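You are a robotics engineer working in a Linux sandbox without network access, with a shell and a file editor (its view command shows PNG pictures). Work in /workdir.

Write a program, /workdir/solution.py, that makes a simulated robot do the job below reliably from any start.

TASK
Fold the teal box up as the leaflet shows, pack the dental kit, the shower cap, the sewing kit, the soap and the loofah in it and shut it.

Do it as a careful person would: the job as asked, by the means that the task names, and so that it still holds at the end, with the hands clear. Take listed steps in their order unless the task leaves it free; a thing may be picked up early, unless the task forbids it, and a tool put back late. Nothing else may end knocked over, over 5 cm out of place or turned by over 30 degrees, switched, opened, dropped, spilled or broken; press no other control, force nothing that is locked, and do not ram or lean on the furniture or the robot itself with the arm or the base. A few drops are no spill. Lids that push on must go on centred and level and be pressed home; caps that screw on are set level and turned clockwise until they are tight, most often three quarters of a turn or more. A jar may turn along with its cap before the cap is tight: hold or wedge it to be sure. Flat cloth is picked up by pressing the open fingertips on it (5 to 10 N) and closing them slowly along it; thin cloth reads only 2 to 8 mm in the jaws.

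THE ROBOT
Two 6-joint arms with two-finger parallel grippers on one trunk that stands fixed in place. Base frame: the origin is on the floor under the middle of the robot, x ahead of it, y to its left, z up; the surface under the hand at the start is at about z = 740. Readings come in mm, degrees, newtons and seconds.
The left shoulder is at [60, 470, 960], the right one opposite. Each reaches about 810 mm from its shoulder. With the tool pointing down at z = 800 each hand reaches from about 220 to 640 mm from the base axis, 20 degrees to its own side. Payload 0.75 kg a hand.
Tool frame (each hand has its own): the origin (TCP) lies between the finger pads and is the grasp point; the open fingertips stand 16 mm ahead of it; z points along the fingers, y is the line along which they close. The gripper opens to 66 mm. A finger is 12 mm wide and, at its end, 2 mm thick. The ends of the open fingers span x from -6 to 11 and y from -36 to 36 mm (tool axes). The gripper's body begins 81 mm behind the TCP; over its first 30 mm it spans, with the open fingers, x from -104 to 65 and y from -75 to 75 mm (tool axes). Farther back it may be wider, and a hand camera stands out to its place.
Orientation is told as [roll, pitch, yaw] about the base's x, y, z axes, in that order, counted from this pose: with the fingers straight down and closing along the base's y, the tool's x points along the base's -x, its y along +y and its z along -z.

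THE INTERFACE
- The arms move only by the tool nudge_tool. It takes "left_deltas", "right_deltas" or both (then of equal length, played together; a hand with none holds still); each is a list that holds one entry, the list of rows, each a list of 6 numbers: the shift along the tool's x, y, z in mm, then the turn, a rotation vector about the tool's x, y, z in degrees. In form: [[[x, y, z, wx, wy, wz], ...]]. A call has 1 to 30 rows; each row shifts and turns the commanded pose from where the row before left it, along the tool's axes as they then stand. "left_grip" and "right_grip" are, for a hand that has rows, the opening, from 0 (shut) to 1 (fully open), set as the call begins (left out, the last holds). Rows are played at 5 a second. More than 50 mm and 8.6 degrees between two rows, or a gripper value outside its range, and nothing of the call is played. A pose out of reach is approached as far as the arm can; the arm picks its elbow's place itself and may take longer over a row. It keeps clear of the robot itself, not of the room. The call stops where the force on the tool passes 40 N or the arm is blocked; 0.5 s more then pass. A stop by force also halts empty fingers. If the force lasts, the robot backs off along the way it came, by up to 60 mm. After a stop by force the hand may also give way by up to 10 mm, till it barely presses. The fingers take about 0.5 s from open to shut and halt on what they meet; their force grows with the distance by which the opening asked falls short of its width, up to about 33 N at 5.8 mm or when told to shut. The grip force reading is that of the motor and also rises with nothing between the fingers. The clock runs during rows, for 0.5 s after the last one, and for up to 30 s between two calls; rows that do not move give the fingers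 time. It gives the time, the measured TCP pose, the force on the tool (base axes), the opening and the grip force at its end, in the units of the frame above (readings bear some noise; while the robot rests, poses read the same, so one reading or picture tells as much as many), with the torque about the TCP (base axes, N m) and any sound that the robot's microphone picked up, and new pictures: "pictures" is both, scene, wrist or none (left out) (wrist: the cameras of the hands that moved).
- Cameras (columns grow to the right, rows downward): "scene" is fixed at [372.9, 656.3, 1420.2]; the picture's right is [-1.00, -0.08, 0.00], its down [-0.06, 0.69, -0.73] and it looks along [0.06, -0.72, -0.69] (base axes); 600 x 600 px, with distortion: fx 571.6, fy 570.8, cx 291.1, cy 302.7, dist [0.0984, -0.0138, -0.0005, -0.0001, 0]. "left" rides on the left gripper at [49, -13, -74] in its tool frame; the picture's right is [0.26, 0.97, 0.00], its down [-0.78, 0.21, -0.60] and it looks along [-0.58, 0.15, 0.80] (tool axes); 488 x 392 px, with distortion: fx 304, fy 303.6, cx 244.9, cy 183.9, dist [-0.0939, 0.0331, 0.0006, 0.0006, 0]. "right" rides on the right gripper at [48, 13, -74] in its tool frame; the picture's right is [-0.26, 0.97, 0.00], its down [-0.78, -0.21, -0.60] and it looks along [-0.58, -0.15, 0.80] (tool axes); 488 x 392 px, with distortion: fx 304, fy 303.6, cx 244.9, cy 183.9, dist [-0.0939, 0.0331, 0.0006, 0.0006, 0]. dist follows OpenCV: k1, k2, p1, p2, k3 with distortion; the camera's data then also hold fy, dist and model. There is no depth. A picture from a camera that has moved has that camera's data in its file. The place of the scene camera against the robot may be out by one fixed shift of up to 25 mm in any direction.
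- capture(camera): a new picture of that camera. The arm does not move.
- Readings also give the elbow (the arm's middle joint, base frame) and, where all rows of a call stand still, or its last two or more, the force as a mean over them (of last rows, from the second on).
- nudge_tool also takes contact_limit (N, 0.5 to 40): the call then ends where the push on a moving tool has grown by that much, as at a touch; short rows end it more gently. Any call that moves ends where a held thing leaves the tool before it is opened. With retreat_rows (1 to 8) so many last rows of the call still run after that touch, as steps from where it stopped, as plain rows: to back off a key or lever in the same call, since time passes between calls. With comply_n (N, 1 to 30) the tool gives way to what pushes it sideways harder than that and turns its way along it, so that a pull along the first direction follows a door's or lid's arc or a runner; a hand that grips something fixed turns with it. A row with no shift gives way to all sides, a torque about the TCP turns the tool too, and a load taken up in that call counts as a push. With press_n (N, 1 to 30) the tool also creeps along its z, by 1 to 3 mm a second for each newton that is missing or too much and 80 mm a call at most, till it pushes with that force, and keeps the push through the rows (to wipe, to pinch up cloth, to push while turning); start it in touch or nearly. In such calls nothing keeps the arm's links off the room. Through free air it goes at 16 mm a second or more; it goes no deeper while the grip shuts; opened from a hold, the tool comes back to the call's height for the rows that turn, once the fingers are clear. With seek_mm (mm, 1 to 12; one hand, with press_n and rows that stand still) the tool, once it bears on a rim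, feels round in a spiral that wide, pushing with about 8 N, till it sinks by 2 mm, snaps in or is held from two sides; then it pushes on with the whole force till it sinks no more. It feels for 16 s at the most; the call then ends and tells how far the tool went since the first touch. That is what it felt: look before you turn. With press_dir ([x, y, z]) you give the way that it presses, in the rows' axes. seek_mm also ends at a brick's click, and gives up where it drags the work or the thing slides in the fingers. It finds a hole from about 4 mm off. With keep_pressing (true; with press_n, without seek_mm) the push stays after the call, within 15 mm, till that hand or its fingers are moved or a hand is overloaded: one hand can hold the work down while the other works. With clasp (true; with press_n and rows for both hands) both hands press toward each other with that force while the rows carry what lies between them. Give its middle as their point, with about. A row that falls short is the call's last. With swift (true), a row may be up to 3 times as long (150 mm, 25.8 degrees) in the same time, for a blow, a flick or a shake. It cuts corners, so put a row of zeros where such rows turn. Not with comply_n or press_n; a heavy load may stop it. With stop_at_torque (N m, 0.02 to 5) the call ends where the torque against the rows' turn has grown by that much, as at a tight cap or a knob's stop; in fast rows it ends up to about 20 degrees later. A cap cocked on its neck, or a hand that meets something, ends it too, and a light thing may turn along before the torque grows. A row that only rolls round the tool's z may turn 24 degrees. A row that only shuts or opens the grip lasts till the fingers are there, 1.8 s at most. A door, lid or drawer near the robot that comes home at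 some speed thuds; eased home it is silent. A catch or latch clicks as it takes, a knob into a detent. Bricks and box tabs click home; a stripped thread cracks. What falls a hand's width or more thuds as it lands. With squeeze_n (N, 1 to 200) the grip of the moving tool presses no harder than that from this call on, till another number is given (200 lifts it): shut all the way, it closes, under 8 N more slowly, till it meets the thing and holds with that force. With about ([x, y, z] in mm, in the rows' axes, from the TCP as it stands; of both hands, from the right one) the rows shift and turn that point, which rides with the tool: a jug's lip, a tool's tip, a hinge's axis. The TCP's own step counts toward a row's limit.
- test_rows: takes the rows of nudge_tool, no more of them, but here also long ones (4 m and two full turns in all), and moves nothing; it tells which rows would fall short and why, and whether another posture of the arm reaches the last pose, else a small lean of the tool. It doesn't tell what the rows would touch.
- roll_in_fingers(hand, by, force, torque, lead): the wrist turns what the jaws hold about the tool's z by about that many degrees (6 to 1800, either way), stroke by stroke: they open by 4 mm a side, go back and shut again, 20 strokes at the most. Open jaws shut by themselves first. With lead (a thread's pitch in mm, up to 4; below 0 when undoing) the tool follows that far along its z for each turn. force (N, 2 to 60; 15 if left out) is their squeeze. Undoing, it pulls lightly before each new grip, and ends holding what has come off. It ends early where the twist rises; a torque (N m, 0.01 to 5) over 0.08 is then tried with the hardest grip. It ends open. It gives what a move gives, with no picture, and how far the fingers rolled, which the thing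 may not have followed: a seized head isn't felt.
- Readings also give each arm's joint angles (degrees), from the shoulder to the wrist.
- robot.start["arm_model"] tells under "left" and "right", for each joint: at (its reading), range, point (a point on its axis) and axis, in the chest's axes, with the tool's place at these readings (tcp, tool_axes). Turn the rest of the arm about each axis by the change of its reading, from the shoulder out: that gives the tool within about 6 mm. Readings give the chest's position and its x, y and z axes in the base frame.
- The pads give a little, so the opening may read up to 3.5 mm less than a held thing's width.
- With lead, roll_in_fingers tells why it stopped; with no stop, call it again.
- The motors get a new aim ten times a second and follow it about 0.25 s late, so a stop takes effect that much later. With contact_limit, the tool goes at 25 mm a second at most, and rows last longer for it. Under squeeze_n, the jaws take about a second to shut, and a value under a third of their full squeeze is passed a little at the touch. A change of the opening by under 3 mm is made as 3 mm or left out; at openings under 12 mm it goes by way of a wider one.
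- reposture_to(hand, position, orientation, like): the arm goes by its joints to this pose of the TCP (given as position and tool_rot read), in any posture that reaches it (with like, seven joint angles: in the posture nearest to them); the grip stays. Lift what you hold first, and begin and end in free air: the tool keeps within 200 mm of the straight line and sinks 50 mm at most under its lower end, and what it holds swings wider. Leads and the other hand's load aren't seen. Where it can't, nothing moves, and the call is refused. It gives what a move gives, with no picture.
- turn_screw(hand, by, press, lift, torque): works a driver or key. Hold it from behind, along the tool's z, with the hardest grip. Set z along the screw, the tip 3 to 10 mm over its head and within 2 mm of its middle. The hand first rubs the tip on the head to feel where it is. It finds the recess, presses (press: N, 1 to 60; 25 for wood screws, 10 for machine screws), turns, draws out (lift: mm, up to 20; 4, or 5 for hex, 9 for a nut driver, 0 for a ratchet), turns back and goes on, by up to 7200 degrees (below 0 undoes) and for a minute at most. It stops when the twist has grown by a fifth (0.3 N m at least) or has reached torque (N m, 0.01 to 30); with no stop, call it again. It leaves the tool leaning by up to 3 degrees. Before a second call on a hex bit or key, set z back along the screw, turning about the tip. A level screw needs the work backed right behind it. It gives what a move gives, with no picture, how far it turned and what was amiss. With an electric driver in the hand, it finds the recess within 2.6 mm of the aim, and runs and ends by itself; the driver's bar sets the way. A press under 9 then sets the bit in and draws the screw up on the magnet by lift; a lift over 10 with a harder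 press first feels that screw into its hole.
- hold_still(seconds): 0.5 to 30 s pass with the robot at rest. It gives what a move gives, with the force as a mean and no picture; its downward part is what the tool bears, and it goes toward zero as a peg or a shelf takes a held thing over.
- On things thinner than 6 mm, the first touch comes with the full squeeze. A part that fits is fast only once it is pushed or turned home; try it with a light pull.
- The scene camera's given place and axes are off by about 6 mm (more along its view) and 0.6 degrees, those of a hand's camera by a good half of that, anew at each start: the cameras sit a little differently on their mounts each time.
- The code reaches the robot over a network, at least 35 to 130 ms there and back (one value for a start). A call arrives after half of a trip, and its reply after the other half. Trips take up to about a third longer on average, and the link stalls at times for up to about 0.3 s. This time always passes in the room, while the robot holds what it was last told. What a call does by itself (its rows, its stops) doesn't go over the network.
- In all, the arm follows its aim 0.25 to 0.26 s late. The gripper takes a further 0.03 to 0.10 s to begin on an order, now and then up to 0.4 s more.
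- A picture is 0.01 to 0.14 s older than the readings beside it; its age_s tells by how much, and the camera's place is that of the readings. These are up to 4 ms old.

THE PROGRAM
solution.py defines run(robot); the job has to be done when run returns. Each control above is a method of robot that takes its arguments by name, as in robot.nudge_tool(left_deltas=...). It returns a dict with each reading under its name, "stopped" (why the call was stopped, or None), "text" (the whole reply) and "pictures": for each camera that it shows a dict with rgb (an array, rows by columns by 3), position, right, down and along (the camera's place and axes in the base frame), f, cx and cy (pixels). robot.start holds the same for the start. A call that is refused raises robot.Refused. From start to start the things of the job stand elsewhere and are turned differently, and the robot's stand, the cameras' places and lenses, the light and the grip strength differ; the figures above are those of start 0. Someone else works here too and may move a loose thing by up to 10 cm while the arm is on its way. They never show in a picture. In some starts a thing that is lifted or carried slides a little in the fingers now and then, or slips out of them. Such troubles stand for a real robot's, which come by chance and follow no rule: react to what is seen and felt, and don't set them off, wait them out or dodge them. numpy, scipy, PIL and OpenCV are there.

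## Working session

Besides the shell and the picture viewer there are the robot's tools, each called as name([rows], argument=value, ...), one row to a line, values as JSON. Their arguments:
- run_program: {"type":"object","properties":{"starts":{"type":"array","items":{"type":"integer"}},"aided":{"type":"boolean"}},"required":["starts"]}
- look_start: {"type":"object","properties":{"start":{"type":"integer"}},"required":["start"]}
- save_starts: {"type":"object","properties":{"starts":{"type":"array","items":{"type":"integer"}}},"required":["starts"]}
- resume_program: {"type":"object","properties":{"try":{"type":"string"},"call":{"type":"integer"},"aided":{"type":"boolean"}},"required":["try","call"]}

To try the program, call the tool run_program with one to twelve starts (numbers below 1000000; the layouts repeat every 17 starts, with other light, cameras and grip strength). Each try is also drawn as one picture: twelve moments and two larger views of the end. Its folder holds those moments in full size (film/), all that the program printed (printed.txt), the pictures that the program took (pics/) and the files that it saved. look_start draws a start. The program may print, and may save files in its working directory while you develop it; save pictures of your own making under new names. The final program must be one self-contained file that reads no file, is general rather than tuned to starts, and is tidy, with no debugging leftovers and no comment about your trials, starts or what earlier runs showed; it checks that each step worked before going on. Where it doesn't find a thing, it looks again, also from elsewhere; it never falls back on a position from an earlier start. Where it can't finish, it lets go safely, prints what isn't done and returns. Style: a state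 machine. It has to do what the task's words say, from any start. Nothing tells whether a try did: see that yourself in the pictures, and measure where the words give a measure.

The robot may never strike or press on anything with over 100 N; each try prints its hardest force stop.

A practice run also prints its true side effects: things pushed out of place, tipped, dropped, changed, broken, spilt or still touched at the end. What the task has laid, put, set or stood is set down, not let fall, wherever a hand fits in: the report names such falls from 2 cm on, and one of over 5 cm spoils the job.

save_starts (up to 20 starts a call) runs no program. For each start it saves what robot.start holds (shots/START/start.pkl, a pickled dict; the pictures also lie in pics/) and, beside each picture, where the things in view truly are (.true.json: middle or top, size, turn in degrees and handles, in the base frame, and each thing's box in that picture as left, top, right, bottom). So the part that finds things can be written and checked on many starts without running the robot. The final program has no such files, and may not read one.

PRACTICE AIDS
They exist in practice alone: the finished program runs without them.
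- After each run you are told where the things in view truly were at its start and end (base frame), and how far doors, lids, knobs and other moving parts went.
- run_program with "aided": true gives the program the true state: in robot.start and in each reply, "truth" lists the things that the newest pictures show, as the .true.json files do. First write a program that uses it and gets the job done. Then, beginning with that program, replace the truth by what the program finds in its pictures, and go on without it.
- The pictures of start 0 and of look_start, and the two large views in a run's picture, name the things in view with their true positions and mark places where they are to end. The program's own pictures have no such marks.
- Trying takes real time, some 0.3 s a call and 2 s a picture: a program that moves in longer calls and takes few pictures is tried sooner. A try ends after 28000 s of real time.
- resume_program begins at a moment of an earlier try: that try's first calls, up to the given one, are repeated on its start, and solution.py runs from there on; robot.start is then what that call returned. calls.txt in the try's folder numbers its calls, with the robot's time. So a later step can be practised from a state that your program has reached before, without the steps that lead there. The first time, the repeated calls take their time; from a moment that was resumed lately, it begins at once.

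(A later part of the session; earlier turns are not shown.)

```bash
cd /workdir && cat src/p1_geometry.py src/p2_shapes.py
```

```text
"""Folds the teal mailer box, packs the five sundries into it and shuts it.

Lengths are in mm, angles in degrees, forces in N. Poses are 4x4 matrices.
"""
import itertools
from collections import namedtuple

import cv2
import numpy as np
from scipy.ndimage import map_coordinates
from scipy.spatial.transform import Rotation

TABLE = 740.0
HANDS = ('left', 'right')
OTHER = {'left': 'right', 'right': 'left'}


class Failed(Exception):
    """A step did not work out."""


class Hopeless(Failed):
    """Trying again would not help."""


class Blocked(Failed):
    """A move was stopped or fell short."""


# ------------------------------------------------------------------ geometry

inv = np.linalg.inv


def sind(a):
    return np.sin(np.radians(a))


def cosd(a):
    return np.cos(np.radians(a))


def atand(y, x):
    return np.degrees(np.arctan2(y, x))


def wrap(a):
    return (a + 180) % 360 - 180


def norm(v):
    return np.sqrt(np.einsum('...i,...i', v, v))


def grid(*axes):
    return np.stack(np.meshgrid(*axes, indexing='ij'), -1).reshape(-1, len(axes)).astype(float)


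def rot(axis, deg):
    """A turn, or an array of them, about 'x', 'y' or 'z'."""
    i, j = {'x': (1, 2), 'y': (2, 0), 'z': (0, 1)}[axis]
    M = np.zeros(np.shape(deg) + (4, 4)) + np.eye(4)
    M[..., i, i] = M[..., j, j] = cosd(deg)
    M[..., j, i] = sind(deg)
    M[..., i, j] = -M[..., j, i]
    return M


def shift(x=0., y=0., z=0.):
    """A shift, or an array of them."""
    M = np.zeros(np.broadcast(x, y, z).shape + (4, 4)) + np.eye(4)
    M[..., 0, 3], M[..., 1, 3], M[..., 2, 3] = x, y, z
    return M


def rigid(position, axes):
    M = shift(*position)
    M[:3, :3] = axes
    return M


def twist(v):
    """The pose made of a shift and a rotation vector."""
    return rigid(v[:3], Rotation.from_rotvec(v[3:6], degrees=True).as_matrix())


def untwist(M):
    return np.r_[M[:3, 3], Rotation.from_matrix(M[:3, :3]).as_rotvec(degrees=True)]


def apply(M, points):
    """Points taken through a pose, or through each of an array of poses."""
    return np.asarray(points, float) @ np.swapaxes(M[..., :3, :3], -1, -2) + (M[..., None, :3, 3] if M.ndim > 2 else M[:3, 3])


def line(A, B, mm=25., deg=6., least=1):
    """Poses from A (left out) to B in equal steps."""
    d = untwist(inv(A) @ B)
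    n = max(least, int(np.ceil(max(norm(d[:3]) / mm, norm(d[3:]) / deg) - 1e-9)))
    return [A @ twist(d * (i + 1) / n) for i in range(n)]


def gap(balls, blocks):
    """The least distance between balls (centres, radii) and blocks (pose, half sizes)."""
    centres, radii = balls
    least = np.full(centres.shape[:-2], 99.)
    for pose, half in blocks:
        d = abs((centres - pose[:3, 3]) @ pose[:3, :3]) - half
        deepest = np.maximum(np.maximum(d[..., 0], d[..., 1]), d[..., 2])
        least = np.minimum(least, (np.where(deepest < 0, deepest, norm(np.maximum(d, 0))) - radii).min(-1))
    return least


# ------------------------------------------------------------------ the arms

SHOULDER = {'left': np.array([60., 470, 960]), 'right': np.array([60., -470, 960])}
UPPER_ARM, FOREARM, HAND, ELBOW_SET = 305.9, 300.0, 199.7, 11.3
TIP, OPEN = 16.0, 66.0
DOWN = np.diag([-1., 1., -1., 1.])
DECK = (shift(-328, 0, 336), np.array([500., 1000, 500]))
COLUMN = (shift(z=500), np.array([80., 80, 500]))
PEDESTALS = [(shift(*at[:2], 900), np.array([110., 110, 250])) for at in SHOULDER.values()]
TABLE_TOP = (shift(z=TABLE - 500), np.array([2000., 2000, 500]))


def mirrored(balls, middle):
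    return np.r_[balls, np.multiply(balls, [1, -1, 1, 1]), middle].astype(float)


# Balls (x, y, z, radius in the tool frame) over the hull that the robot keeps clear of itself.
HULL = mirrored([[0, 35, 3, 11], [15, 55, -13, 0], [24, 56, -45, 5], [-25, 55, -39, 3], [27, 69, -77, 0], [-17, 69, -74, 5],
                 [-3, 73, -91, 8], [0, 28, -90, 8], [0, 42, -35, 12], [54, 21, -84, 6]],
                [[-96, 0, -115, 21], [-60, 0, -125, 14], [-25, 0, -141, 11], [0, 0, -125, 20], [2, 0, -166, 34], [1, 0, -206, 30]])


def hand_balls(opening):
    """Balls over the hand itself at this opening."""
    w = opening / 2
    return mirrored([[0, w + 2, 7, 7], [0, w + 4, -12, 11], [0, w + 8, -35, 17], [0, w + 12, -58, 23], [0, 60, -90, 17],
                     [0, 28, -92, 18], [46, 13, -88, 19]],
                    [[-86, 0, -120, 28], [-45, 0, -125, 22], [0, 0, -125, 38], [0, 0, -165, 36], [0, 0, -205, 42]])


def placed(balls, M):
    return apply(M, balls[:, :3]), balls[:, 3]


def solve(hand, M):
    """Joint angles, elbow and wrist for tool poses."""
    wrist = M[..., :3, 3] - HAND * M[..., :3, 2]
    w = wrist - SHOULDER[hand]
    head = np.arctan2(w[..., 1], w[..., 0])
    bend = np.arccos(np.clip((norm(w) ** 2 - UPPER_ARM ** 2 - FOREARM ** 2) / (2 * UPPER_ARM * FOREARM), -1, 1))
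    up = np.arctan2(norm(w[..., :2]), w[..., 2]) - np.arctan2(FOREARM * np.sin(bend), UPPER_ARM + FOREARM * np.cos(bend))
    c, s = np.cos(head)[..., None], np.sin(head)[..., None]
    elbow = SHOULDER[hand] + UPPER_ARM * np.concatenate([np.sin(up)[..., None] * c, np.sin(up)[..., None] * s, np.cos(up)[..., None]], -1)
    out, Y = c * M[..., 0, :3] + s * M[..., 1, :3], c * M[..., 1, :3] - s * M[..., 0, :3]
    c, s = np.cos(up + bend)[..., None], np.sin(up + bend)[..., None]
    X, Z = c * out - s * M[..., 2, :3], s * out + c * M[..., 2, :3]
    q = np.stack([head, up, bend, np.arctan2(Y[..., 2], X[..., 2]), np.arccos(np.clip(Z[..., 2], -1, 1)), np.arctan2(Z[..., 1], -Z[..., 0])], -1)
    return np.degrees(q) + [0, -ELBOW_SET, ELBOW_SET, 0, 0, 0], elbow, wrist


def ik(hand, M):
    return solve(hand, M)[0]


def links(hand, q):
    """The frames of waist, elbow, forearm, wrist and tool at these joint angles."""
    q = np.moveaxis(np.asarray(q, float), -1, 0)
    waist = shift(*SHOULDER[hand]) @ rot('z', q[0])
    elbow = waist @ rot('y', q[1] + ELBOW_SET) @ shift(z=UPPER_ARM)
    fore = elbow @ rot('y', q[2] - ELBOW_SET) @ shift(z=FOREARM) @ rot('z', q[3])
    wrist = fore @ rot('y', q[4])
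    return waist, elbow, fore, wrist, wrist @ rot('z', q[5]) @ shift(z=HAND)


def fk(hand, q):
    return links(hand, q)[-1]


def arm_balls(hand, M, balls=HULL):
    """Balls over hand, forearm and upper arm."""
    _, elbow, wrist = solve(hand, M)
    t = np.arange(1, 7)[:, None] / 6
    fore = wrist[..., None, :] + t * (elbow - wrist)[..., None, :]
    upper = elbow[..., None, :] + t[:4] * (SHOULDER[hand] - elbow)[..., None, :]
    return np.concatenate([apply(M, balls[:, :3]), fore, upper], -2), np.r_[balls[:, 3], [33] * 5, 48, [38] * 4]


def reach(hand, M):
    """The room (about mm) left to the ends of the joints and to the robot's deck."""
    q, _, wrist = solve(hand, M)
    span = norm(wrist - SHOULDER[hand])
    joints = np.minimum.reduce([596 - span, span - 170, 3 * (66 - q[..., 1]), 3 * (150 - abs(q[..., 3])),
                                3 * (121 - q[..., 4]), 3 * (q[..., 4] - 12), 3 * (167 - abs(q[..., 5]))])
    return np.minimum(joints + 10, gap(placed(HULL, M), [DECK, *PEDESTALS]))


def apart(first, second):
    """The room between two sets of balls, less what the robot keeps between its arms."""
    (A, a), (B, b) = first, second
    return (norm(A[..., :, None, :] - B[..., None, :, :]) - a[:, None] - b).min((-1, -2)) - 10
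# ------------------------------------------------------------------ the things

class Shape:
    """Convex slabs on hinges. Each part: (parent, hinge point and heading, outline when all lie flat).

    A state holds x, y, z, yaw, the tilt about the first hinge, and one angle for each hinged part.
    """

    def __init__(self, paint, thick, parts):
        self.paint, self.thick, self.names = paint, thick, list(parts)
        self.parents = [self.names.index(p) if p else None for p, _, _ in parts.values()]
        self.hinges = np.array([shift(x, y, thick / 2) @ rot('z', a) for _, (x, y, a), _ in parts.values()])
        self.unhinge = inv(self.hinges)
        self.outlines = [cv2.convexHull(np.float32(o))[:, 0].astype(float) for _, _, o in parts.values()]
        self.sides = np.zeros((len(parts), max(map(len, self.outlines)), 3))
        rim = []
        for k, outline in enumerate(self.outlines):
            for i, (a, b) in enumerate(zip(outline, np.roll(outline, -1, 0))):
                length = norm(b - a)
                out = np.array([b[1] - a[1], a[0] - b[0]]) / length
                self.sides[k, i] = *out, -out @ a
                n = int((length - 4) / min(8, np.ptp(outline, axis=0).max() / 12))
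                rim += [[k, *(a + (b - a) * t), z, *out, 0] for t in (np.arange(n) + 1) / (n + 1) for z in (0, thick)]
        rim = np.array(rim)
        self.part, self.rim, self.outward = rim[:, 0].astype(int), rim[:, 1:4], rim[:, 4:]

    def index(self, name):
        """Where a state holds this value or the angle of this part."""
        return (['x', 'y', 'z', 'yaw', 'tilt'] + self.names[1:]).index(name)

    def state(self, base=None, **values):
        s = np.r_[0, 0, TABLE, np.zeros(len(self.names) + 1)] if base is None else base.copy()
        for name, value in values.items():
            s[self.index(name)] = value
        return s

    def modes(self, **sigmas):
        """Ways in which a state may be off, each by its own amount."""
        return [self.state(0 * self.state(), **{name: sigma}) for name, sigma in sigmas.items()]

    def frames(self, state):
        """For each part, the pose that takes it from the flat pattern to its place."""
        F = self.hinges @ rot('y', -state[4:]) @ self.unhinge
        F[0] = stand(state) @ F[0]
        for k, parent in enumerate(self.parents[1:], 1):
            F[k] = F[parent] @ F[k]
        return F

    def crease(self, state, name):
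        """The frame of a part's crease: on the parent's lower face, x across it and out, z up."""
        k = self.names.index(name)
        return self.frames(state)[self.parents[k]] @ self.hinges[k] @ shift(z=-self.thick / 2)

    def blocks(self, state, skip=()):
        return [(F @ shift(*(o.min(0) + o.max(0)) / 2, self.thick / 2), np.r_[np.ptp(o, axis=0), self.thick] / 2)
                for F, o, name in zip(self.frames(state), self.outlines, self.names) if name not in skip]

    def rim_points(self, frames):
        return np.einsum('nij,nj->ni', frames[self.part, :3, :3], self.rim) + frames[self.part, :3, 3]

    def covers(self, frames, eye, rays):
        """Which of the rays from the eye meet the shape."""
        start = np.einsum('kji,kj->ki', frames[:, :3, :3], eye - frames[:, :3, 3])[:, None]
        way = rays @ frames[:, :3, :3]
        far = (self.thick / 2 - start[..., 2:]) / (way[..., 2:] + 1e-12)
        hit = start + far * way
        hit[..., 2] = 1
        return (((hit @ np.swapaxes(self.sides, 1, 2)).max(-1) <= 0) & (far[..., 0] > 0)).any(0)

    def silhouette(self, frames, eye):
        """The rim points that the eye sees against the background: their numbers, and the way out across the line of sight."""
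        R, points = frames[self.part, :3, :3], self.rim_points(frames)
        side, face = np.einsum('nij,nj->ni', R, self.outward), R[..., 2] * np.sign(self.rim[:, 2:] - 1e-3)
        sight = points - eye
        n = np.flatnonzero(((sight * side).sum(1) > 0) != ((sight * face).sum(1) > 0))
        out = np.cross(np.cross(side[n], face[n]), sight[n])
        out *= (np.sign((out * (side + face)[n]).sum(1)) / (norm(out) + 1e-9))[:, None]
        free = ~self.covers(frames, eye, sight[n] + 4 * out)
        return n[free], out[free]


def stand(state):
    """The frame of a thing's footprint."""
    return shift(*state[:3]) @ rot('z', state[3])


def unplaced(state):
    """A state in the frame of its own footprint."""
    return np.r_[np.zeros(4), state[4:]]


def span(x, y0, y1, x1=None):
    """An outline from y0 to y1 that reaches x to both sides (x1 at the far end)."""
    return [(-x, y0), (x, y0), (x1 or x, y1), (-(x1 or x), y1)]


class Cuboid(Shape):
    def __init__(self, paint, length, width, height):
        super().__init__(paint, height, {'body': (None, (0, 0, 0), span(length / 2, -width / 2, width / 2))})
        self.size = np.array([length, width, height], float)


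def blank():
    """The box's pattern: x to the right, y toward the lid, the origin under the middle of the base."""
    parts = {'base': (None, (0, 86.5, -90), span(101.5, -86.5, 86.5)),
             'front': ('base', (0, -86.5, -90), span(101.5, -86.5, -137.6)),
             'top': ('front', (0, -137.6, -90), span(98.5, -137.6, -144.4)),
             'inner': ('top', (0, -144.4, -90), span(98.5, -144.4, -194.3, 96.5)),
             'back': ('base', (0, 86.5, 90), span(101.5, 86.5, 137.6)),
             'lid': ('back', (0, 137.6, 90), span(97.5, 137.6, 300.7)),
             'flap': ('lid', (0, 300.7, 90), span(92, 300.7, 344, 80))}
    for name, s in (('right', 1), ('left', -1)):
        parts[name] = ('base', (101.5 * s, 0, 90 - 90 * s), [(x * s, y) for x in (101.5, 153) for y in (-83, 83)])
        for end, e in (('front', -1), ('back', 1)):
            outline = ((104.5, 83), (151, 83), (151, 122), (141, 143), (104.5, 143))
            parts[f'{name}_{end}_ear'] = (name, (101.5 * s, 83 * e, 90 * e), [(x * s, y * e) for x, y in outline])
        outline = ((97, 143), (105, 144), (118, 156), (131, 173), (140.3, 190), (140.3, 277), (97, 294.5))
        parts[f'{name}_wing'] = ('lid', (97 * s, 233, 90 - 90 * s), [(x * s, y) for x, y in outline])
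    return Shape(Paint(183, 22, .22), 3., parts)


# A hue, how far it may be off, and the least saturation.
Paint = namedtuple('Paint', 'hue slack saturation')

BOX = blank()
BOARD = Cuboid(None, 180, 240, 8)
ITEMS = {'dental kit': Cuboid(Paint(219, 16, .3), 150, 28, 20),
         'shower cap': Cuboid(Paint(346, 22, .2), 50, 46, 20),
         'sewing kit': Cuboid(Paint(270, 25, .2), 56, 40, 17),
         'soap': Cuboid(Paint(103, 30, .22), 54, 40, 19),
         'loofah': Cuboid(Paint(30, 14, .55), 56, 38, 22)}

# The leaflet's face, with points on it that lie in its teal drawings and between them.
LEAFLET_FACE = shift(y=-96.5) @ rot('x', 60)
LEAFLET_PAINT = Paint(165, 42, .1)
LEAFLET_INK = [(x + d, y) for x, y in ((-101, 48), (101, 30), (101, 62), (-152, 142), (-54, 130), (52, 126), (152, 143),
                                       (-152, 218), (-52, 227), (52, 226), (152, 228)) for d in (-14, 14)]
LEAFLET_PAPER = [(x, y) for x in (-180, -25, 40, 170) for y in (25, 70)] + [(x, y) for x in (-100, 0, 100) for y in (115, 190, 280)]


def leaflet_blocks(pose, slack):
    return [(pose @ LEAFLET_FACE @ shift(y=150), np.array([210., 150, 0]) + slack),
            (pose @ shift(y=55, z=130), np.array([210., 42, 130]) + slack)]
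```

```bash
cd /workdir && cat src/p3_vision.py src/p4_motion.py
```

```text
# ------------------------------------------------------------------ seeing

class View:
    """A picture freed of its lens's distortion."""

    def __init__(self, camera, picture, arm=None):
        self.camera = camera
        self.K = np.array([[picture['f'], 0, picture['cx']], [0, picture.get('fy', picture['f']), picture['cy']], [0, 0, 1.]])
        rgb = cv2.undistort(np.ascontiguousarray(picture['rgb']), self.K, np.array(picture.get('dist', np.zeros(5)), float))
        self.rgb = cv2.GaussianBlur(rgb.astype(np.float32), (0, 0), .7)
        self.given = rigid(picture['position'], np.column_stack([picture[k] for k in ('right', 'down', 'along')]))
        if arm:
            self.q, self.mount = arm.q, inv(arm.reported) @ self.given
        self.maps = {}

    def pose(self, errors):
        """Where the camera truly is, given the errors of its mount (6) and of its arm's joints (6)."""
        if self.camera == 'scene':
            return self.given @ twist(errors)
        return fk(self.camera, self.q + errors[6:]) @ self.mount @ twist(errors)

    def project(self, pose, points):
        p = (points - pose[:3, 3]) @ (pose[:3, :3] @ self.K.T)
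        return p[..., :2] / np.maximum(p[..., 2:], 1e-3)

    def painted(self, paint):
        """How strongly each pixel shows the paint, and its verdict: 1 this paint, -1 another, 0 too dark to tell."""
        if paint not in self.maps:
            hue, saturation, value = cv2.split(cv2.cvtColor(self.rgb, cv2.COLOR_RGB2HSV))
            warm = self.rgb[..., 0] - self.rgb[..., 2]
            if paint is None:
                strength, mine = -value, (value < 110) & (warm > .22 * value + 2)
            else:
                strength = self.rgb @ np.float32(cosd(paint.hue - np.array([0, 120, 240])) * 2 / 3)
                mine = (abs(wrap(hue - paint.hue)) < paint.slack) & (saturation * value > paint.saturation * value + 4)
            other = (value > 110) | (warm > .2 * value + 2)
            self.maps[paint] = strength, np.where(mine, 1, -1. * other).astype(np.float32)
        return self.maps[paint]

    def edges(self, paint, pose, points, out, search):
        """The paint's borders near these silhouette points: which have one, where it is, and its normal."""
        strength, verdict = self.painted(paint)
        at = self.project(pose, points)
        normal = self.project(pose, points + .1 * out) - at
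        normal /= norm(normal)[:, None] + 1e-9
        steps = np.arange(-search - 3, search + 3.1, .5)
        n = np.flatnonzero(((at > 0) & (at < verdict.shape[::-1])).all(1))
        x, y = np.moveaxis(at[n, None] + steps[:, None] * normal[n, None], -1, 0)
        s, v = map_coordinates(strength, [y, x], order=1), map_coordinates(verdict, [y, x], order=0)
        fall = s[:, 4:-8] - s[:, 8:-4]
        good = (v[:, :-12] > 0) & (v[:, 12:] < 0) & (fall > 6)
        good[:, 1:-1] &= (fall[:, 1:-1] >= fall[:, :-2]) & (fall[:, 1:-1] >= fall[:, 2:])
        good[:, [0, -1]] = False
        k = np.where(good, fall / (1 + abs(steps[6:-6]) / search), 0).argmax(1)
        found = np.flatnonzero(k)
        n, k = n[found], k[found]
        a, b, c = (fall[found, k + i] for i in (-1, 0, 1))
        offset = steps[k + 6] + .25 * (a - c) / (a - 2 * b + c - 1e-6)
        return n, at[n] + offset[:, None] * normal[n], normal[n]


class Sight:
    """Finds things in views, and the errors of the cameras' places along with them."""
    MOUNT, JOINTS, STAND = [4, 4, 7, .4, .4, .4], [1.5, .5, .5, 2, 2, 2], [15, 15, 15, .7, .7, .7]
    PRIOR = {'left': np.r_[MOUNT, JOINTS], 'right': np.r_[MOUNT, JOINTS], 'scene': np.array(STAND)}

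    def __init__(self):
        self.errors = {camera: 0. * prior for camera, prior in self.PRIOR.items()}

    def pose(self, view):
        return view.pose(self.errors[view.camera])

    def match(self, paint, views, samples, state, radius, turn, step):
        """Tries places around a state; samples(eye) gives points that should show the paint and points that should not."""
        best = None
        for step in (step, step / 3):
            size = max(norm(np.concatenate(samples(state, self.pose(views[0])[:3, 3]))[:, :2] - state[:2]).mean(), step)
            turns = np.linspace(-turn, turn, 2 * int(np.ceil(np.radians(turn) * size / step)) + 1)
            shifts = np.c_[grid(*[np.arange(-(radius // step), radius // step + 1) * step] * 2, [0])]
            score = np.zeros((len(turns), len(shifts)), np.float32)
            for view in views:
                pose = self.pose(view)
                blur = .4 * step * view.K[0, 0] / max(norm(state[:3] - pose[:3, 3]), 250)
                verdict = cv2.GaussianBlur(view.painted(paint)[1], (0, 0), blur)
                P = pose[:3, :3] @ view.K.T
                moved = np.float32((shifts + state[:3] - pose[:3, 3]) @ P)
                for sign, points in zip((1, -1), samples(state, pose[:3, 3])):
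                    points = points[::1 + len(points) // 60] - state[:3]
                    for i, turned in enumerate(np.float32(apply(rot('z', turns), points) @ P)):
                        x, y, z = (moved[:, None, k] + turned[:, k] for k in range(3))
                        z = np.maximum(z, 1e-3)
                        score[i] += sign * cv2.remap(verdict, x / z, y / z, cv2.INTER_NEAREST).mean(1)
            i, j = np.unravel_index(score.argmax(), score.shape)
            state, best = state.copy(), score[i, j]
            state[:2] += shifts[j, :2]
            state[3] += turns[i]
            radius, turn = step, min(turn, np.degrees(step / size))
        return state, best

    def find(self, shape, views, state, radius, turn, step):
        """The rough place of a shape within this radius and turn of a state, and how well it matches."""
        def samples(s, eye):
            frames = shape.frames(s)
            n, out = shape.silhouette(frames, eye)
            points = shape.rim_points(frames)[n]
            return points - .8 * step * out, points + .8 * step * out
        return self.match(shape.paint, views, samples, state, radius, turn, step)

    def find_leaflet(self, views, state, radius, turn):
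        face = [apply(LEAFLET_FACE, np.c_[p, np.zeros(len(p))]) for p in (LEAFLET_INK, LEAFLET_PAPER)]
        return self.match(LEAFLET_PAINT, views, lambda s, eye: [apply(stand(s), p) for p in face], state, radius, turn, 9)

    def fit(self, shape, views, state, modes, searches, calibrate=False):
        """Fits a shape's silhouettes to the pictures, changing its state along the given modes.

        Gives the state, the share of each mode's uncertainty that remains, and the number of rim points that agree.
        """
        cameras = list(self.errors) if calibrate else []
        z = np.concatenate([np.zeros(len(modes))] + [self.errors[c] / self.PRIOR[c] for c in cameras])
        cuts = np.cumsum([len(modes)] + [len(self.errors[c]) for c in cameras])

        def model(z):
            parts = np.split(z, cuts)
            errors = {**self.errors, **{c: e * self.PRIOR[c] for c, e in zip(cameras, parts[1:])}}
            frames = shape.frames(state + parts[0] @ modes)
            return frames, shape.rim_points(frames), [view.pose(errors[view.camera]) for view in views], errors

        def misses(z):
            _, points, poses, _ = model(z)
            return np.concatenate([((view.project(pose, points[n]) - at) * normal).sum(1)
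                                   for view, pose, (n, at, normal) in zip(views, poses, seen)])

        for search in searches:
            frames, points, poses, _ = model(z)
            seen = []
            for view, pose in zip(views, poses):
                n, out = shape.silhouette(frames, pose[:3, 3])
                found, at, normal = view.edges(shape.paint, pose, points[n], out, search)
                seen.append((n[found], at, normal))
            r = misses(z)
            J = np.column_stack([(misses(z + dz) - r) / .01 for dz in .01 * np.eye(len(z))])
            step = 0 * z
            for _ in range(6):
                weight = .3 / (1 + ((r + J @ step) / max(search / 4, .7)) ** 2) / max(search / 4, 1)
                H = J.T @ (weight[:, None] * J) + np.eye(len(z))
                step = -np.linalg.solve(H, J.T @ (weight * r) + z)
            z = z + step
        self.errors = model(z)[3]
        return state + z[:len(modes)] @ modes, np.sqrt(np.diag(inv(H)))[:len(modes)], int((abs(r + J @ step) < 1.5).sum())

    def follow(self, shape, views, state, radius, turn):
        """Where a shape is now: near its last place, unless it fits clearly better elsewhere within the radius."""
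        step = min(14, shape.outlines[0].max() / 3)
        fits = [self.fit(shape, views, guess, shape.modes(x=8, y=8, yaw=4), (24, 16, 10, 6, 4, 3))
                for guess in (state, self.find(shape, views, state, radius, turn, step)[0])]
        near, far = self.agreement(shape, views, [f[0] for f in fits])
        return fits[int(far > near + max(.03 * abs(near), 2))]

    def agreement(self, shape, views, states):
        """For each state, the pixels of the shape's paint that it covers, less those of other colours."""
        scores = np.zeros(len(states))
        for view in views:
            pose, verdict = self.pose(view), view.painted(shape.paint)[1][2::6, 2::6]
            y, x = np.nonzero(verdict)
            rays = np.c_[6 * x + 2, 6 * y + 2, np.ones(len(x))] @ (pose[:3, :3] @ inv(view.K)).T
            scores += [verdict[y, x] @ shape.covers(shape.frames(s), pose[:3, 3], rays) for s in states]
        return scores
# ------------------------------------------------------------------ moving

MID = (0, 0, TIP)
NO_LOAD = (0, 0, 0, *MID)


class Arm:
    """Turns wanted true tool poses and pushes into commands for soft joints with friction."""
    FRICTION = np.array([.17, .71, .48, .2, .23, .19])
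    SAG = np.array([0, -.16, -.07, -.3, -.5, 0])
    STIFFNESS = np.radians([90, 255, 250, 45, 70, 20]) * 1000

    def __init__(self, name, reading):
        self.name = name
        self.offsets = np.zeros(6)
        self.opening = OPEN
        self.read(reading)
        self.restart()
        self.command = self.setpoint(self.aim, self.load)

    def read(self, reading):
        turn = Rotation.from_euler('xyz', reading[self.name + '_tool_rot'], degrees=True).as_matrix()
        self.reported = rigid(reading[self.name + '_position'], turn) @ DOWN
        self.q = ik(self.name, self.reported)
        self.width = reading[self.name + '_gripper_width']

    def restart(self):
        """After a stop the robot goes on from where it is."""
        self.command = self.reported
        self.aim = self.pose()
        self.bias = np.zeros(3)
        self.way = np.zeros(6)
        self.load = np.array(NO_LOAD, float)
        self.last = self.q.copy()

    def pose(self):
        return fk(self.name, self.q + self.offsets)

    def error(self):
        return self.pose()[:3, 3] - self.aim[:3, 3]

    def setpoint(self, M, load):
        """The command that brings the tool to M while it pushes with a load (force, point in the tool frame)."""
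        q = ik(self.name, shift(*self.bias) @ M)
        waist, elbow, fore, wrist, tool = links(self.name, q)
        points = np.array([F[:3, 3] for F in (waist, waist, elbow, fore, fore, fore)])
        axes = np.array([F[:3, k] for F, k in ((waist, 2), (waist, 1), (waist, 1), (fore, 2), (fore, 1), (tool, 2))])
        masses = ((points[0] + points[2]) / 2, .8, 2), ((points[2] + points[3]) / 2, .7, 3), (points[3] + M[:3, :3] @ [-6, 0, 80], .8, 6)
        weight = sum(kg * np.cross(at - points, [0, 0, -9.81e-3]) * (np.arange(6) < n)[:, None] for at, kg, n in masses)
        give = np.cross(axes, apply(M, load[3:]) - points) @ load[:3] / self.STIFFNESS
        q -= self.offsets
        moved = abs(q - self.last) > .06
        self.way = np.where(moved, np.sign(q - self.last), self.way)
        self.last = np.where(moved, q, self.last)
        return fk(self.name, q + give + self.SAG * (weight * axes).sum(1) + self.FRICTION * self.way)

    def commands(self, path, load):
        """Commands along a path, over which the load changes evenly to the given one."""
        begin = self.load
        self.load = begin if load is None else np.array(load, float)
        out = [self.command]
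        for i, M in enumerate(path):
            out += line(out[-1], self.setpoint(M, begin + (self.load - begin) * (i + 1) / len(path)), 49, 8.5)
        self.aim = path[-1]
        return out[1:]


def route(hand, A, B, room, wanted=22):
    """Rows from A to B that keep room(poses) at the wanted mm, or at what the ends have; None if there are none."""
    rng = np.random.default_rng(0)
    t = np.linspace(0, 1, 25)[:, None]
    lifts = np.array([0, 40, 90, 150, 220])[:, None] * np.linspace(0, 1, 7)
    up, down = ik(hand, shift(z=lifts) @ A), ik(hand, shift(z=lifts[:, ::-1]) @ B)
    swerves = np.r_[np.zeros((1, 6)), rng.normal(size=(40, 6)) * [16, 12, 12, 20, 15, 30] * rng.uniform(.3, 1.3, (40, 1))]
    tries = np.array([np.r_[u[:-1], u[-1] + t * (d[0] - u[-1]) + np.sin(np.pi * t) * s, d[1:]] for u, d in zip(up, down) for s in swerves])
    poses = fk(hand, tries)
    turn = np.degrees(np.arccos(np.clip((np.einsum('...ij,...ij', poses[:, 1:, :3, :3], poses[:, :-1, :3, :3]) - 1) / 2, -1, 1)))
    rows = np.cumsum(np.c_[np.zeros(len(tries)), np.maximum(norm(np.diff(poses[..., :3, 3], axis=1)) / 42, turn / 7.6) + 1e-6], 1)
    first, last = room(np.array([A, B]))
    need = np.minimum(wanted, np.minimum(first + 3 * rows, last + 3 * (rows[:, -1:] - rows)) - 2)
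    for batch in np.split(np.argsort(rows[:, -1]), [2, 12, 50]):
        for k in batch[(room(poses[batch]) >= need[batch]).all(1)][:1]:
            at = np.linspace(0, rows[k, -1], int(rows[k, -1]) + 2)[1:]
            return list(fk(hand, np.column_stack([np.interp(at, rows[k], q) for q in tries[k].T])))


class Hands:
    """Both arms, with the cameras."""

    def __init__(self, robot):
        self.robot = robot
        self.arm = {h: Arm(h, robot.start) for h in HANDS}
        self.cargo = {h: np.zeros((0, 4)) for h in HANDS}
        self.clicks = 0
        self.take(robot.start)
        self.mount = {v.camera: v.mount for v in self.views if v.camera in HANDS}

    def take(self, reply):
        self.clicks += reply['text'].count('click')
        if 'left_position' in reply:
            self.readings = reply
            for arm in self.arm.values():
                arm.read(reply)
        self.views = [View(c, p, self.arm.get(c)) for c, p in (reply.get('pictures') or {}).items()]
        return reply

    def capture(self, *cameras):
        views = []
        for camera in cameras:
            self.take(self.robot.capture(camera=camera))
            views += self.views
        return views

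    def settle(self, hand):
        """Makes the robot's command known: a move by the joints ends with it at the measured pose."""
        r = self.readings
        try:
            self.take(self.robot.reposture_to(hand=hand, position=list(np.add(r[hand + '_position'], [0, 0, 10])),
                                              orientation=r[hand + '_tool_rot'], like=r[hand + '_joint angles']))
        except self.robot.Refused:
            return False
        self.arm[hand].restart()
        return True

    def move(self, paths, loads={}, grips={}, **options):
        """Plays a path for each given hand; raises Blocked where the robot stops."""
        commands = {h: self.arm[h].commands(path, loads.get(h)) for h, path in paths.items()}
        n = max(map(len, commands.values()))
        for i in range(0, n, 30):
            args = {k: v for k, v in options.items() if v is not None}
            for h, c in commands.items():
                arm = self.arm[h]
                c = [arm.command] + (c + c[-1:] * (n - len(c)))[i:i + 30]
                args[h + '_deltas'] = [[untwist(inv(A) @ B).tolist() for A, B in zip(c, c[1:])]]
                arm.command = c[-1]
                if grips.get(h) is not None:
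                    args[h + '_grip'] = grips[h] / OPEN
                    arm.opening = grips[h]
            reply = self.take(self.robot.nudge_tool(**args))
            if reply['stopped'] or 'out of reach' in reply['text']:
                for h in paths:
                    self.arm[h].restart()
                raise Blocked(reply['stopped'] or 'out of reach')
        return reply

    def go(self, hand, *goals, mm=25., deg=6., least=1, load=None, grip=None, **options):
        """Takes one hand through some poses in straight lines."""
        path = [self.arm[hand].aim]
        for goal in goals:
            path += line(path[-1], goal, mm, deg, least)
        return self.move({hand: path[1:]}, {hand: load}, {hand: grip}, **options)

    def stay(self, hand, rows, **options):
        return self.go(hand, self.arm[hand].aim, least=rows, **options)

    def room(self, hand, poses, blocks, other=None, opening=OPEN):
        """How far (mm) a hand at these poses keeps from its limits, the blocks and the other arm."""
        balls = arm_balls(hand, poses, np.r_[hand_balls(opening), self.cargo[hand]])
        room = np.minimum(reach(hand, poses) + 8, gap(balls, blocks + [TABLE_TOP]))
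        if other is not None:
            room = np.minimum(room, apart(arm_balls(hand, poses), arm_balls(OTHER[hand], other)) + 8)
        return room

    def rest(self, hand, blocks):
        """A pose on the hand's own side, out of the other's way."""
        x, y, z, spin = grid((270, 330, 400), (260, 340, 420, 500), (930, 1000), range(0, 360, 30)).T
        poses = shift(x, y * np.sign(SHOULDER[hand][1]), z) @ rot('z', spin) @ DOWN
        return poses[np.argmax(np.minimum(self.room(hand, poses, blocks), 40) + y / 30 - self.effort(hand, poses) / 4)]

    def travel(self, goals, blocks, grips={}):
        """Takes one hand or both through free air to their goals, by way of their rests if need be."""
        if self.cross(goals, blocks, grips):
            return
        for h in goals:
            self.cross({h: self.rest(h, blocks)}, blocks, {})
        if not self.cross(goals, blocks, grips):
            raise Failed('no free way for the ' + ' and '.join(goals) + ' hand')

    def cross(self, goals, blocks, grips):
        """Moves the hands together if they can, else in turn; tells whether there was a way."""
        now = {h: self.arm[h].aim for h in HANDS}
        opening = {h: max(self.arm[h].opening, grips.get(h, 0)) for h in HANDS}

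        def way(h, other):
            return route(h, now[h], goals[h], lambda poses: self.room(h, poses, blocks, other, opening[h]))

        def plans():
            if len(goals) == 2:
                paths = {h: way(h, None) for h in HANDS}
                if all(paths.values()):
                    n = max(map(len, paths.values()))
                    balls = [arm_balls(h, np.array(p + p[-1:] * (n - len(p)))) for h, p in paths.items()]
                    room = apart(*balls)
                    if room.min() >= min(25, room[0] - 1, room[-1] - 1):
                        yield [paths]
                for h, g in OTHER.items():
                    yield [{h: way(h, now[g])}, {g: way(g, goals[h])}]
            else:
                yield [{h: way(h, now[OTHER[h]]) for h in goals}]

        for plan in plans():
            if all(all(paths.values()) for paths in plan):
                for paths in plan:
                    self.move({h: p + p[-1:] for h, p in paths.items()}, dict.fromkeys(paths, NO_LOAD), grips)
                for h in goals:
                    self.arm[h].bias -= self.arm[h].error()
                return True
        return False

    def outlooks(self, hand, target, distances):
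        """Tool poses from which the hand's camera looks down at a point."""
        heading, lean, spin, distance = grid(range(0, 360, 45), (8, 25, 42), range(0, 360, 30), distances).T
        M = rot('z', heading) @ rot('y', lean) @ rot('z', spin) @ DOWN
        camera = M @ self.mount[hand]
        M[:, :3, 3] = target - camera[:, :3, 3] - distance[:, None] * camera[:, :3, 2]
        return M[camera[:, 2, 2] < -.55]

    def effort(self, hand, poses):
        """About how many rows it takes to get to these poses."""
        arm = self.arm[hand]
        return (abs(ik(hand, poses) - ik(hand, arm.aim)) / [5, 5, 6, 9, 8, 8]).max(-1)
```

```bash
cd /workdir && cat src/p5_strokes.py src/p7_pack.py
```

```text
# ------------------------------------------------------------------ the folds
# A stroke is given in the frame of a crease: u across it and out, v along it, w up.

OUTER, INNER = (0, OPEN / 2, TIP), (0, -OPEN / 2 - 1, TIP)
ACROSS = rigid((0, 0, 0), [[0, 1, 0], [1, 0, 0], [0, 0, -1]])
ROLL = 16

# The hand goes through the poses while its point pushes with the force; then it does what the duty names.
Move = namedtuple('Move', 'poses force point grip mm rows duty')


def move(*poses, force=(0, 0, 0), point=OUTER, grip=None, mm=6, rows=1, duty=None):
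    return Move(poses, np.array(force, float), np.array(point, float), grip, mm, rows, duty)


def pad(u, v, w, lean=0, roll=0, yaw=0, point=OUTER):
    """The tool pose that has this point of a finger at u, v, w, with the jaws across the crease."""
    return shift(u, v, w) @ rot('z', yaw) @ rot('x', roll) @ rot('y', lean) @ ACROSS @ shift(*-np.array(point, float))


def at_rest(angle):
    """The angle to which a crease springs back from this one."""
    return .585 * angle - 4.5


def corner(s):
    """The corner of the fingertip that has got under the card."""
    return 6 * s, OPEN / 2, TIP - 12 * sind(ROLL)


def on_edge(u, w, lean, s):
    return pad(u, 12.5 * s, w, lean, -ROLL * s, 10 * s, corner(s))


def on_face(r, angle, s, lean=7):
    lean, roll = np.interp(angle, (105, 165), (lean, max(25, lean + 8))), np.interp(angle, (105, 165), (ROLL, 10))
    return pad(r * cosd(angle) + 1.5 * sind(angle), 6 * s, 1.5 + r * sind(angle) - 1.5 * cosd(angle), lean, -roll * s)


def get_under(length, s, push, lean=7):
    """One corner of a fingertip lifts the card's edge by friction, and the other walks in under it."""
    first, u, w = (-6 * s, OPEN / 2, TIP), length - push / 4, 12 * sind(ROLL)

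    def at(u, w, roll, yaw=-10):
        return pad(u, 0, w, lean, roll * s, yaw * s, first)

    return [move(at(length + 6, 45, 3), grip=OPEN),
            move(at(length + 6, 12, 3), mm=12),
            move(at(length + 5, 0, 3), mm=4),
            move(force=(0, 0, -7), point=first, rows=2, duty='feel'),
            move(at(u, 0, 3), force=(-push, 0, -7), point=first, mm=2),
            move(at(u, w / 2, -ROLL / 2), force=(-push, 0, -3), point=first, duty='trim'),
            move(at(u, w, -ROLL), force=(-push, 0, -3), point=first, duty='trim'),
            move(at(u, w, -ROLL, 0), on_edge(u, w + 1, lean, s), force=(-push, 0, 0), point=corner(s), mm=25, duty='untrim')]


def lift(length, start, s, push, lean):
    """Raises a panel by its edge from where it rests to 55 degrees."""
    def at(angle, out=0):
        return on_edge((length - 2) * cosd(angle) + 1.5 * sind(angle) + out, length * sind(angle), lean + min(8, angle / 1.5), s)

    first = np.degrees(5 / length)
    if start < first:
        moves = get_under(length, s, push, lean)
    else:
        below = max(min(start, 55) - 2 * first, first / 2)
        moves = [move(shift(z=55) @ at(below, 12), grip=OPEN), move(at(below, 12), mm=12)]
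    angles = [a for a in (2 * first, 3.2 * first, 25, 35, 45, 55) if a > min(start, 54)]
    return moves + [move(*map(at, angles), force=(-.8 * push, 0, 0), point=corner(s), mm=length / 13)]


def bend(length, r, start, top, press, s, lean):
    """Folds a short panel over to the top angle, so that it springs back to about upright."""
    moves = lift(length, start, s, 10, lean)
    for angles, force in (((78,), (-5, 0, -1)), ((95, 115), (-6, 0, -3)), ((130, 145), (-4, 0, -6)), ((160, 176), (-1, 0, -press))):
        if angles[0] < top:
            moves.append(move(*[on_face(r, min(a, top), s, lean) for a in angles], force=force))
    last = moves[-1]
    back = [on_face(r, a, s, lean) for a in (150, 125, 100, 80, 60) if at_rest(top) - 30 < a < top]
    return moves + [move(force=last.force, rows=10, duty='gauge'), move(*back, mm=10), move(shift(z=60) @ back[-1], mm=25)]


def twist_ear(start, turn, tilt):
    """Pinches an ear by its upper edge and twists it far round; u, v, w are those of its upright hinge."""
    def at(angle, w=38):
        return rot('z', angle * turn) @ pad(0, 40 * turn, w, roll=tilt * turn, point=MID)

    start = np.clip(start + 15, -20, 80)
    return [move(at(start, 75), grip=60 if start < 60 else 36),
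            move(at(start), mm=12),
            move(grip=0, rows=3, duty='pinched'),
            move(*map(at, np.linspace(start, 168, 12)[1:]), mm=25),
            move(rows=8, duty='pinched'),
            move(*map(at, np.linspace(168, 90, 6)[1:]), mm=25),
            move(grip=30, rows=2),
            move(at(90, 95), mm=25)]


def raise_front(bent, s):
    """Breaks the crease at the top of the front wall, then raises the wall."""
    def at(u, w, lean):
        return pad(u, 6 * s, w, lean, -8 * s)

    if bent:
        moves = [move(at(80, 75, 10), grip=OPEN), move(at(80, 30, 10), at(66, 12, 20), mm=10)]
    else:
        moves = get_under(107.7, s, 7) + [
            move(on_edge(105, 12, 10, s), on_edge(102, 24, 15, s), on_edge(96, 36, 15, s), force=(-5, 0, 0), point=corner(s), mm=5),
            move(on_edge(84, 40, 8, s), on_edge(74, 38, 5, s), force=(-7, 0, -2), point=corner(s), mm=5),
            move(at(55, 38, 0), at(34, 36, 0), force=(-6, 0, -2), mm=5),
            move(at(64, 30, 10), at(64, 12, 20), mm=8)]
    return moves + [move(at(58, 4, 22), force=(-5, 0, -1), mm=5),
                    move(at(54, 8, 22), at(52, 15, 22), force=(-7, 0, 3), mm=5),
                    move(at(46, 25, 20), at(36, 33, 15), force=(-6, 0, 2), mm=5),
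                    move(at(20, 38, 8), at(6, 40, 5), force=(-6, 0, 0), mm=5),
                    move(at(30, 40, 0), at(55, 45, 0), mm=14),
                    move(at(60, 120, 0), mm=25)]


def roll_over(front, rolled, roll):
    """Rolls the inner wall over the ears, pinches it against the front wall and leans its tabs into the slots."""
    def on(front, turn, out=0):
        a = front + turn
        u, w = 51.1 * cosd(front) + 46 * cosd(a) + 1.5 * sind(a), 1.5 + 51.1 * sind(front) + 46 * sind(a) - 1.5 * cosd(a)
        return pad(u + out, 0, w, roll=roll, point=INNER)

    def astride(u, w, lean=0):
        return pad(u, 0, w, lean, roll, point=MID)

    if rolled:
        moves = [move(astride(-16, 85), grip=OPEN), move(astride(-16, 22), mm=10), move(grip=44, rows=2)]
    else:
        moves = [move(shift(z=45) @ on(front - 15, 60, 5), grip=OPEN),
                 move(on(front - 15, 60, 5), mm=12),
                 move(on(45, 60), on(62, 70), force=(-1.5, 0, -1), point=INNER),
                 move(on(74, 80), force=(-1, 0, -2), point=INNER),
                 move(on(78, 92), on(82, 105), force=(0, 0, -4), point=INNER),
                 move(astride(-16, 48), grip=44, force=(0, 0, -4), point=MID, mm=4, rows=3),
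                 move(astride(-16, 22), force=(0, 0, -4), point=MID, mm=4)]
    return moves + [move(astride(-7, 16), grip=26, rows=4),
                    move(astride(-3.4, 6), grip=12, rows=4),
                    move(grip=0, rows=3),
                    move(astride(-3.4, 6, -9), rows=6),
                    move(astride(-3.4, 6), rows=3),
                    move(grip=30, rows=2),
                    move(astride(-3.4, 80), mm=20)]


def press_home(v, roll):
    """Presses the top of the front wall down until its tabs click."""
    def at(w):
        return pad(-4.5, v, w + 2 * abs(sind(roll)), 0, roll, 90, MID)

    return ([move(at(85), grip=0), move(at(65), mm=10), move(at(55), mm=4)] +
            [move(force=(0, 0, -n), point=MID, rows=4) for n in (12, 22)] + [move(at(65), mm=5), move(at(110), mm=25)])


def raise_back(start, s):
    """Lifts the whole lid by the flap's edge until the back wall stands against its ears."""
    moves = lift(257, start, s, 5, 7)
    return moves + [move(*[on_face(240, a, s) for a in (65, 75, 85, 95)], force=(-1, 0, 0), mm=18),
                    move(rows=5, force=(-1, 0, 0)),
                    move(*[on_face(240, a, s) for a in (85, 75, 65, 55, 45, 38)], mm=30),
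                    move(shift(12, 0, 70) @ on_face(240, 38, s), mm=25)]


def shut_lid(back, lid, roll):
    """Draws the lid over by its far corner, squeezes the flap in behind the front wall and presses the lid home."""
    def on(back, lid, inset, lean=0, opening=OPEN):
        a = back + lid
        u = 51.1 * cosd(back) + (163.1 - inset) * cosd(a) + 1.5 * sind(a)
        w = 1.5 + 51.1 * sind(back) + (163.1 - inset) * sind(a) - 1.5 * cosd(a)
        return pad(u, 0, w, lean, roll, point=(0, opening / 2 + 1, TIP))

    def hook(back, lid):
        return shift(z=-22) @ on(back, lid, 0) if back + lid < 90 else on(back, lid, 24)

    swing = [(b, l) for b, l in ((55, 3), (65, 7), (75, 10), (85, 12), (90, 22), (90, 34), (90, 46), (90, 58)) if b + l > back + lid]
    start = shift(10) @ hook(back, lid)
    return [move(shift(z=80) @ start, grip=OPEN),
            move(start, mm=15),
            move(*[hook(*k) for k in swing], force=(-1, 0, -.5), mm=16),
            move(on(90, 60, 50, 12), force=(0, 0, -1.5)),
            move(on(90, 64, 50, 0, 58), grip=58, force=(-3, 0, -1.5), rows=4),
            move(on(90, 66, 50, -7, 48), grip=48, force=(-5, 0, -1.5), rows=4),
            move(on(90, 72, 50, -13, 48), on(90, 79, 50, -20, 48), force=(-5, 0, -2), mm=4),
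            move(on(90, 82, 48, 0), grip=OPEN, force=(0, 0, -2), duty='release'),
            move(on(90, 90, 44, 0), force=(0, 0, -4), mm=4),
            move(force=(0, 0, -14), rows=5),
            move(shift(z=8) @ on(90, 90, 44), mm=4),
            move(shift(z=90) @ on(90, 90, 44), mm=25)]
# ------------------------------------------------------------------ packing

LONG_SLOTS = np.array([(0., 58)])
SHORT_SLOTS = grid((-42, 42), (17, -38))
FLOOR = (np.array([0, 2., 0]), np.array([99., 79, 0]))

Item = namedtuple('Item', 'shape state')
Transfer = namedtuple('Transfer', 'score hand grip width goal')


def item_grips(shape):
    """Poses that take an item by two of its sides, in its own frame, with the width between the jaws and a cost."""
    options = [(axis, roll, flip) for axis in (0, 1) if shape.size[axis] < OPEN - 8 for roll in range(-48, 49, 12) for flip in (0, 180)]
    axis, roll, flip = np.array(options).T
    height = np.maximum(shape.size[2] / 2, 3 + 8 * cosd(roll) + 6 * abs(sind(roll)))
    poses = rot('z', 90 * axis) @ shift(z=height) @ rot('x', roll) @ ACROSS @ shift(z=8 - TIP) @ rot('z', flip)
    return poses, shape.size[axis], abs(roll) / 8 + np.maximum(shape.size[axis] - 48, 0) / 4


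def outline_points(shape):
    return shape.rim[shape.rim[:, 2] == 0][::2] + [0, 0, shape.size[2] / 2]


def in_box(item, box):
    """Whether an item lies on the floor of the box."""
    points = apply(inv(stand(box)) @ stand(item.state), outline_points(item.shape))
    return (abs(points - FLOOR[0])[:, :2] < FLOOR[1][:2] + 4).all()


def straddles(room, hand, poses, opening, blocks):
    """The room (mm) for a hand that comes straight down to these poses among the blocks."""
    margin = room.free(hand, poses, opening, False)
    for z in (0, 20, 45):
        ok = margin >= ENOUGH
        raised = shift(z=z) @ poses[ok]
        margin[ok] = np.minimum(margin[ok], np.minimum(reach(hand, raised), 11 + 2 * gap(placed(hand_balls(opening), raised), blocks)))
    return margin


def berths(item, box, packed):
    """Free places for an item on the floor of the box, each with a cost."""
    slots = LONG_SLOTS if item.shape.size[0] > 100 else SHORT_SLOTS
    offsets = grid(range(-12, 13, 4), range(-12, 13, 6), range(0, 360, 90))
    if len(slots) == 1:
        offsets = grid((-10, 0, 10), (*range(-120, -100, 5), -8, -4, 0, 4), (0, 180))
    x, y, yaw = np.concatenate([offsets + [*slot, 0] for slot in slots]).T
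    places = stand(box) @ shift(x, y, 3) @ rot('z', yaw)
    points = apply(places, outline_points(item.shape))
    walls = (FLOOR[1][:2] - abs(apply(inv(stand(box)), points) - FLOOR[0])[..., :2]).min((1, 2))
    clear = np.minimum(walls, gap((points, 0), packed))
    cost = np.tile(norm(offsets[:, :2]), len(slots)) / 2 + 8 * (yaw % 180 > 0) - np.minimum(clear, 8) - y / 40
    return places[clear >= 4], cost[clear >= 4]


def transfer(room, item, blocks, goals, costs):
    """The best way to take an item to one of the goals, if there is one."""
    grips, widths, grip_costs = item_grips(item.shape)
    best = None
    for hand, width in itertools.product(HANDS, set(widths)):
        pick = straddles(room, hand, stand(item.state) @ grips, min(OPEN, width + 16), blocks)
        for k in np.flatnonzero((widths == width) & (pick >= ENOUGH) & bool(len(goals))):
            margin = np.minimum(straddles(room, hand, goals @ grips[k], width + 7, blocks), pick[k])
            score = np.where(margin >= ENOUGH, np.minimum(margin, 20) - costs - grip_costs[k], -np.inf)
            if score.max() > (best.score if best else -np.inf):
                best = Transfer(score.max(), hand, grips[k], width, goals[score.argmax()])
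    return best
```

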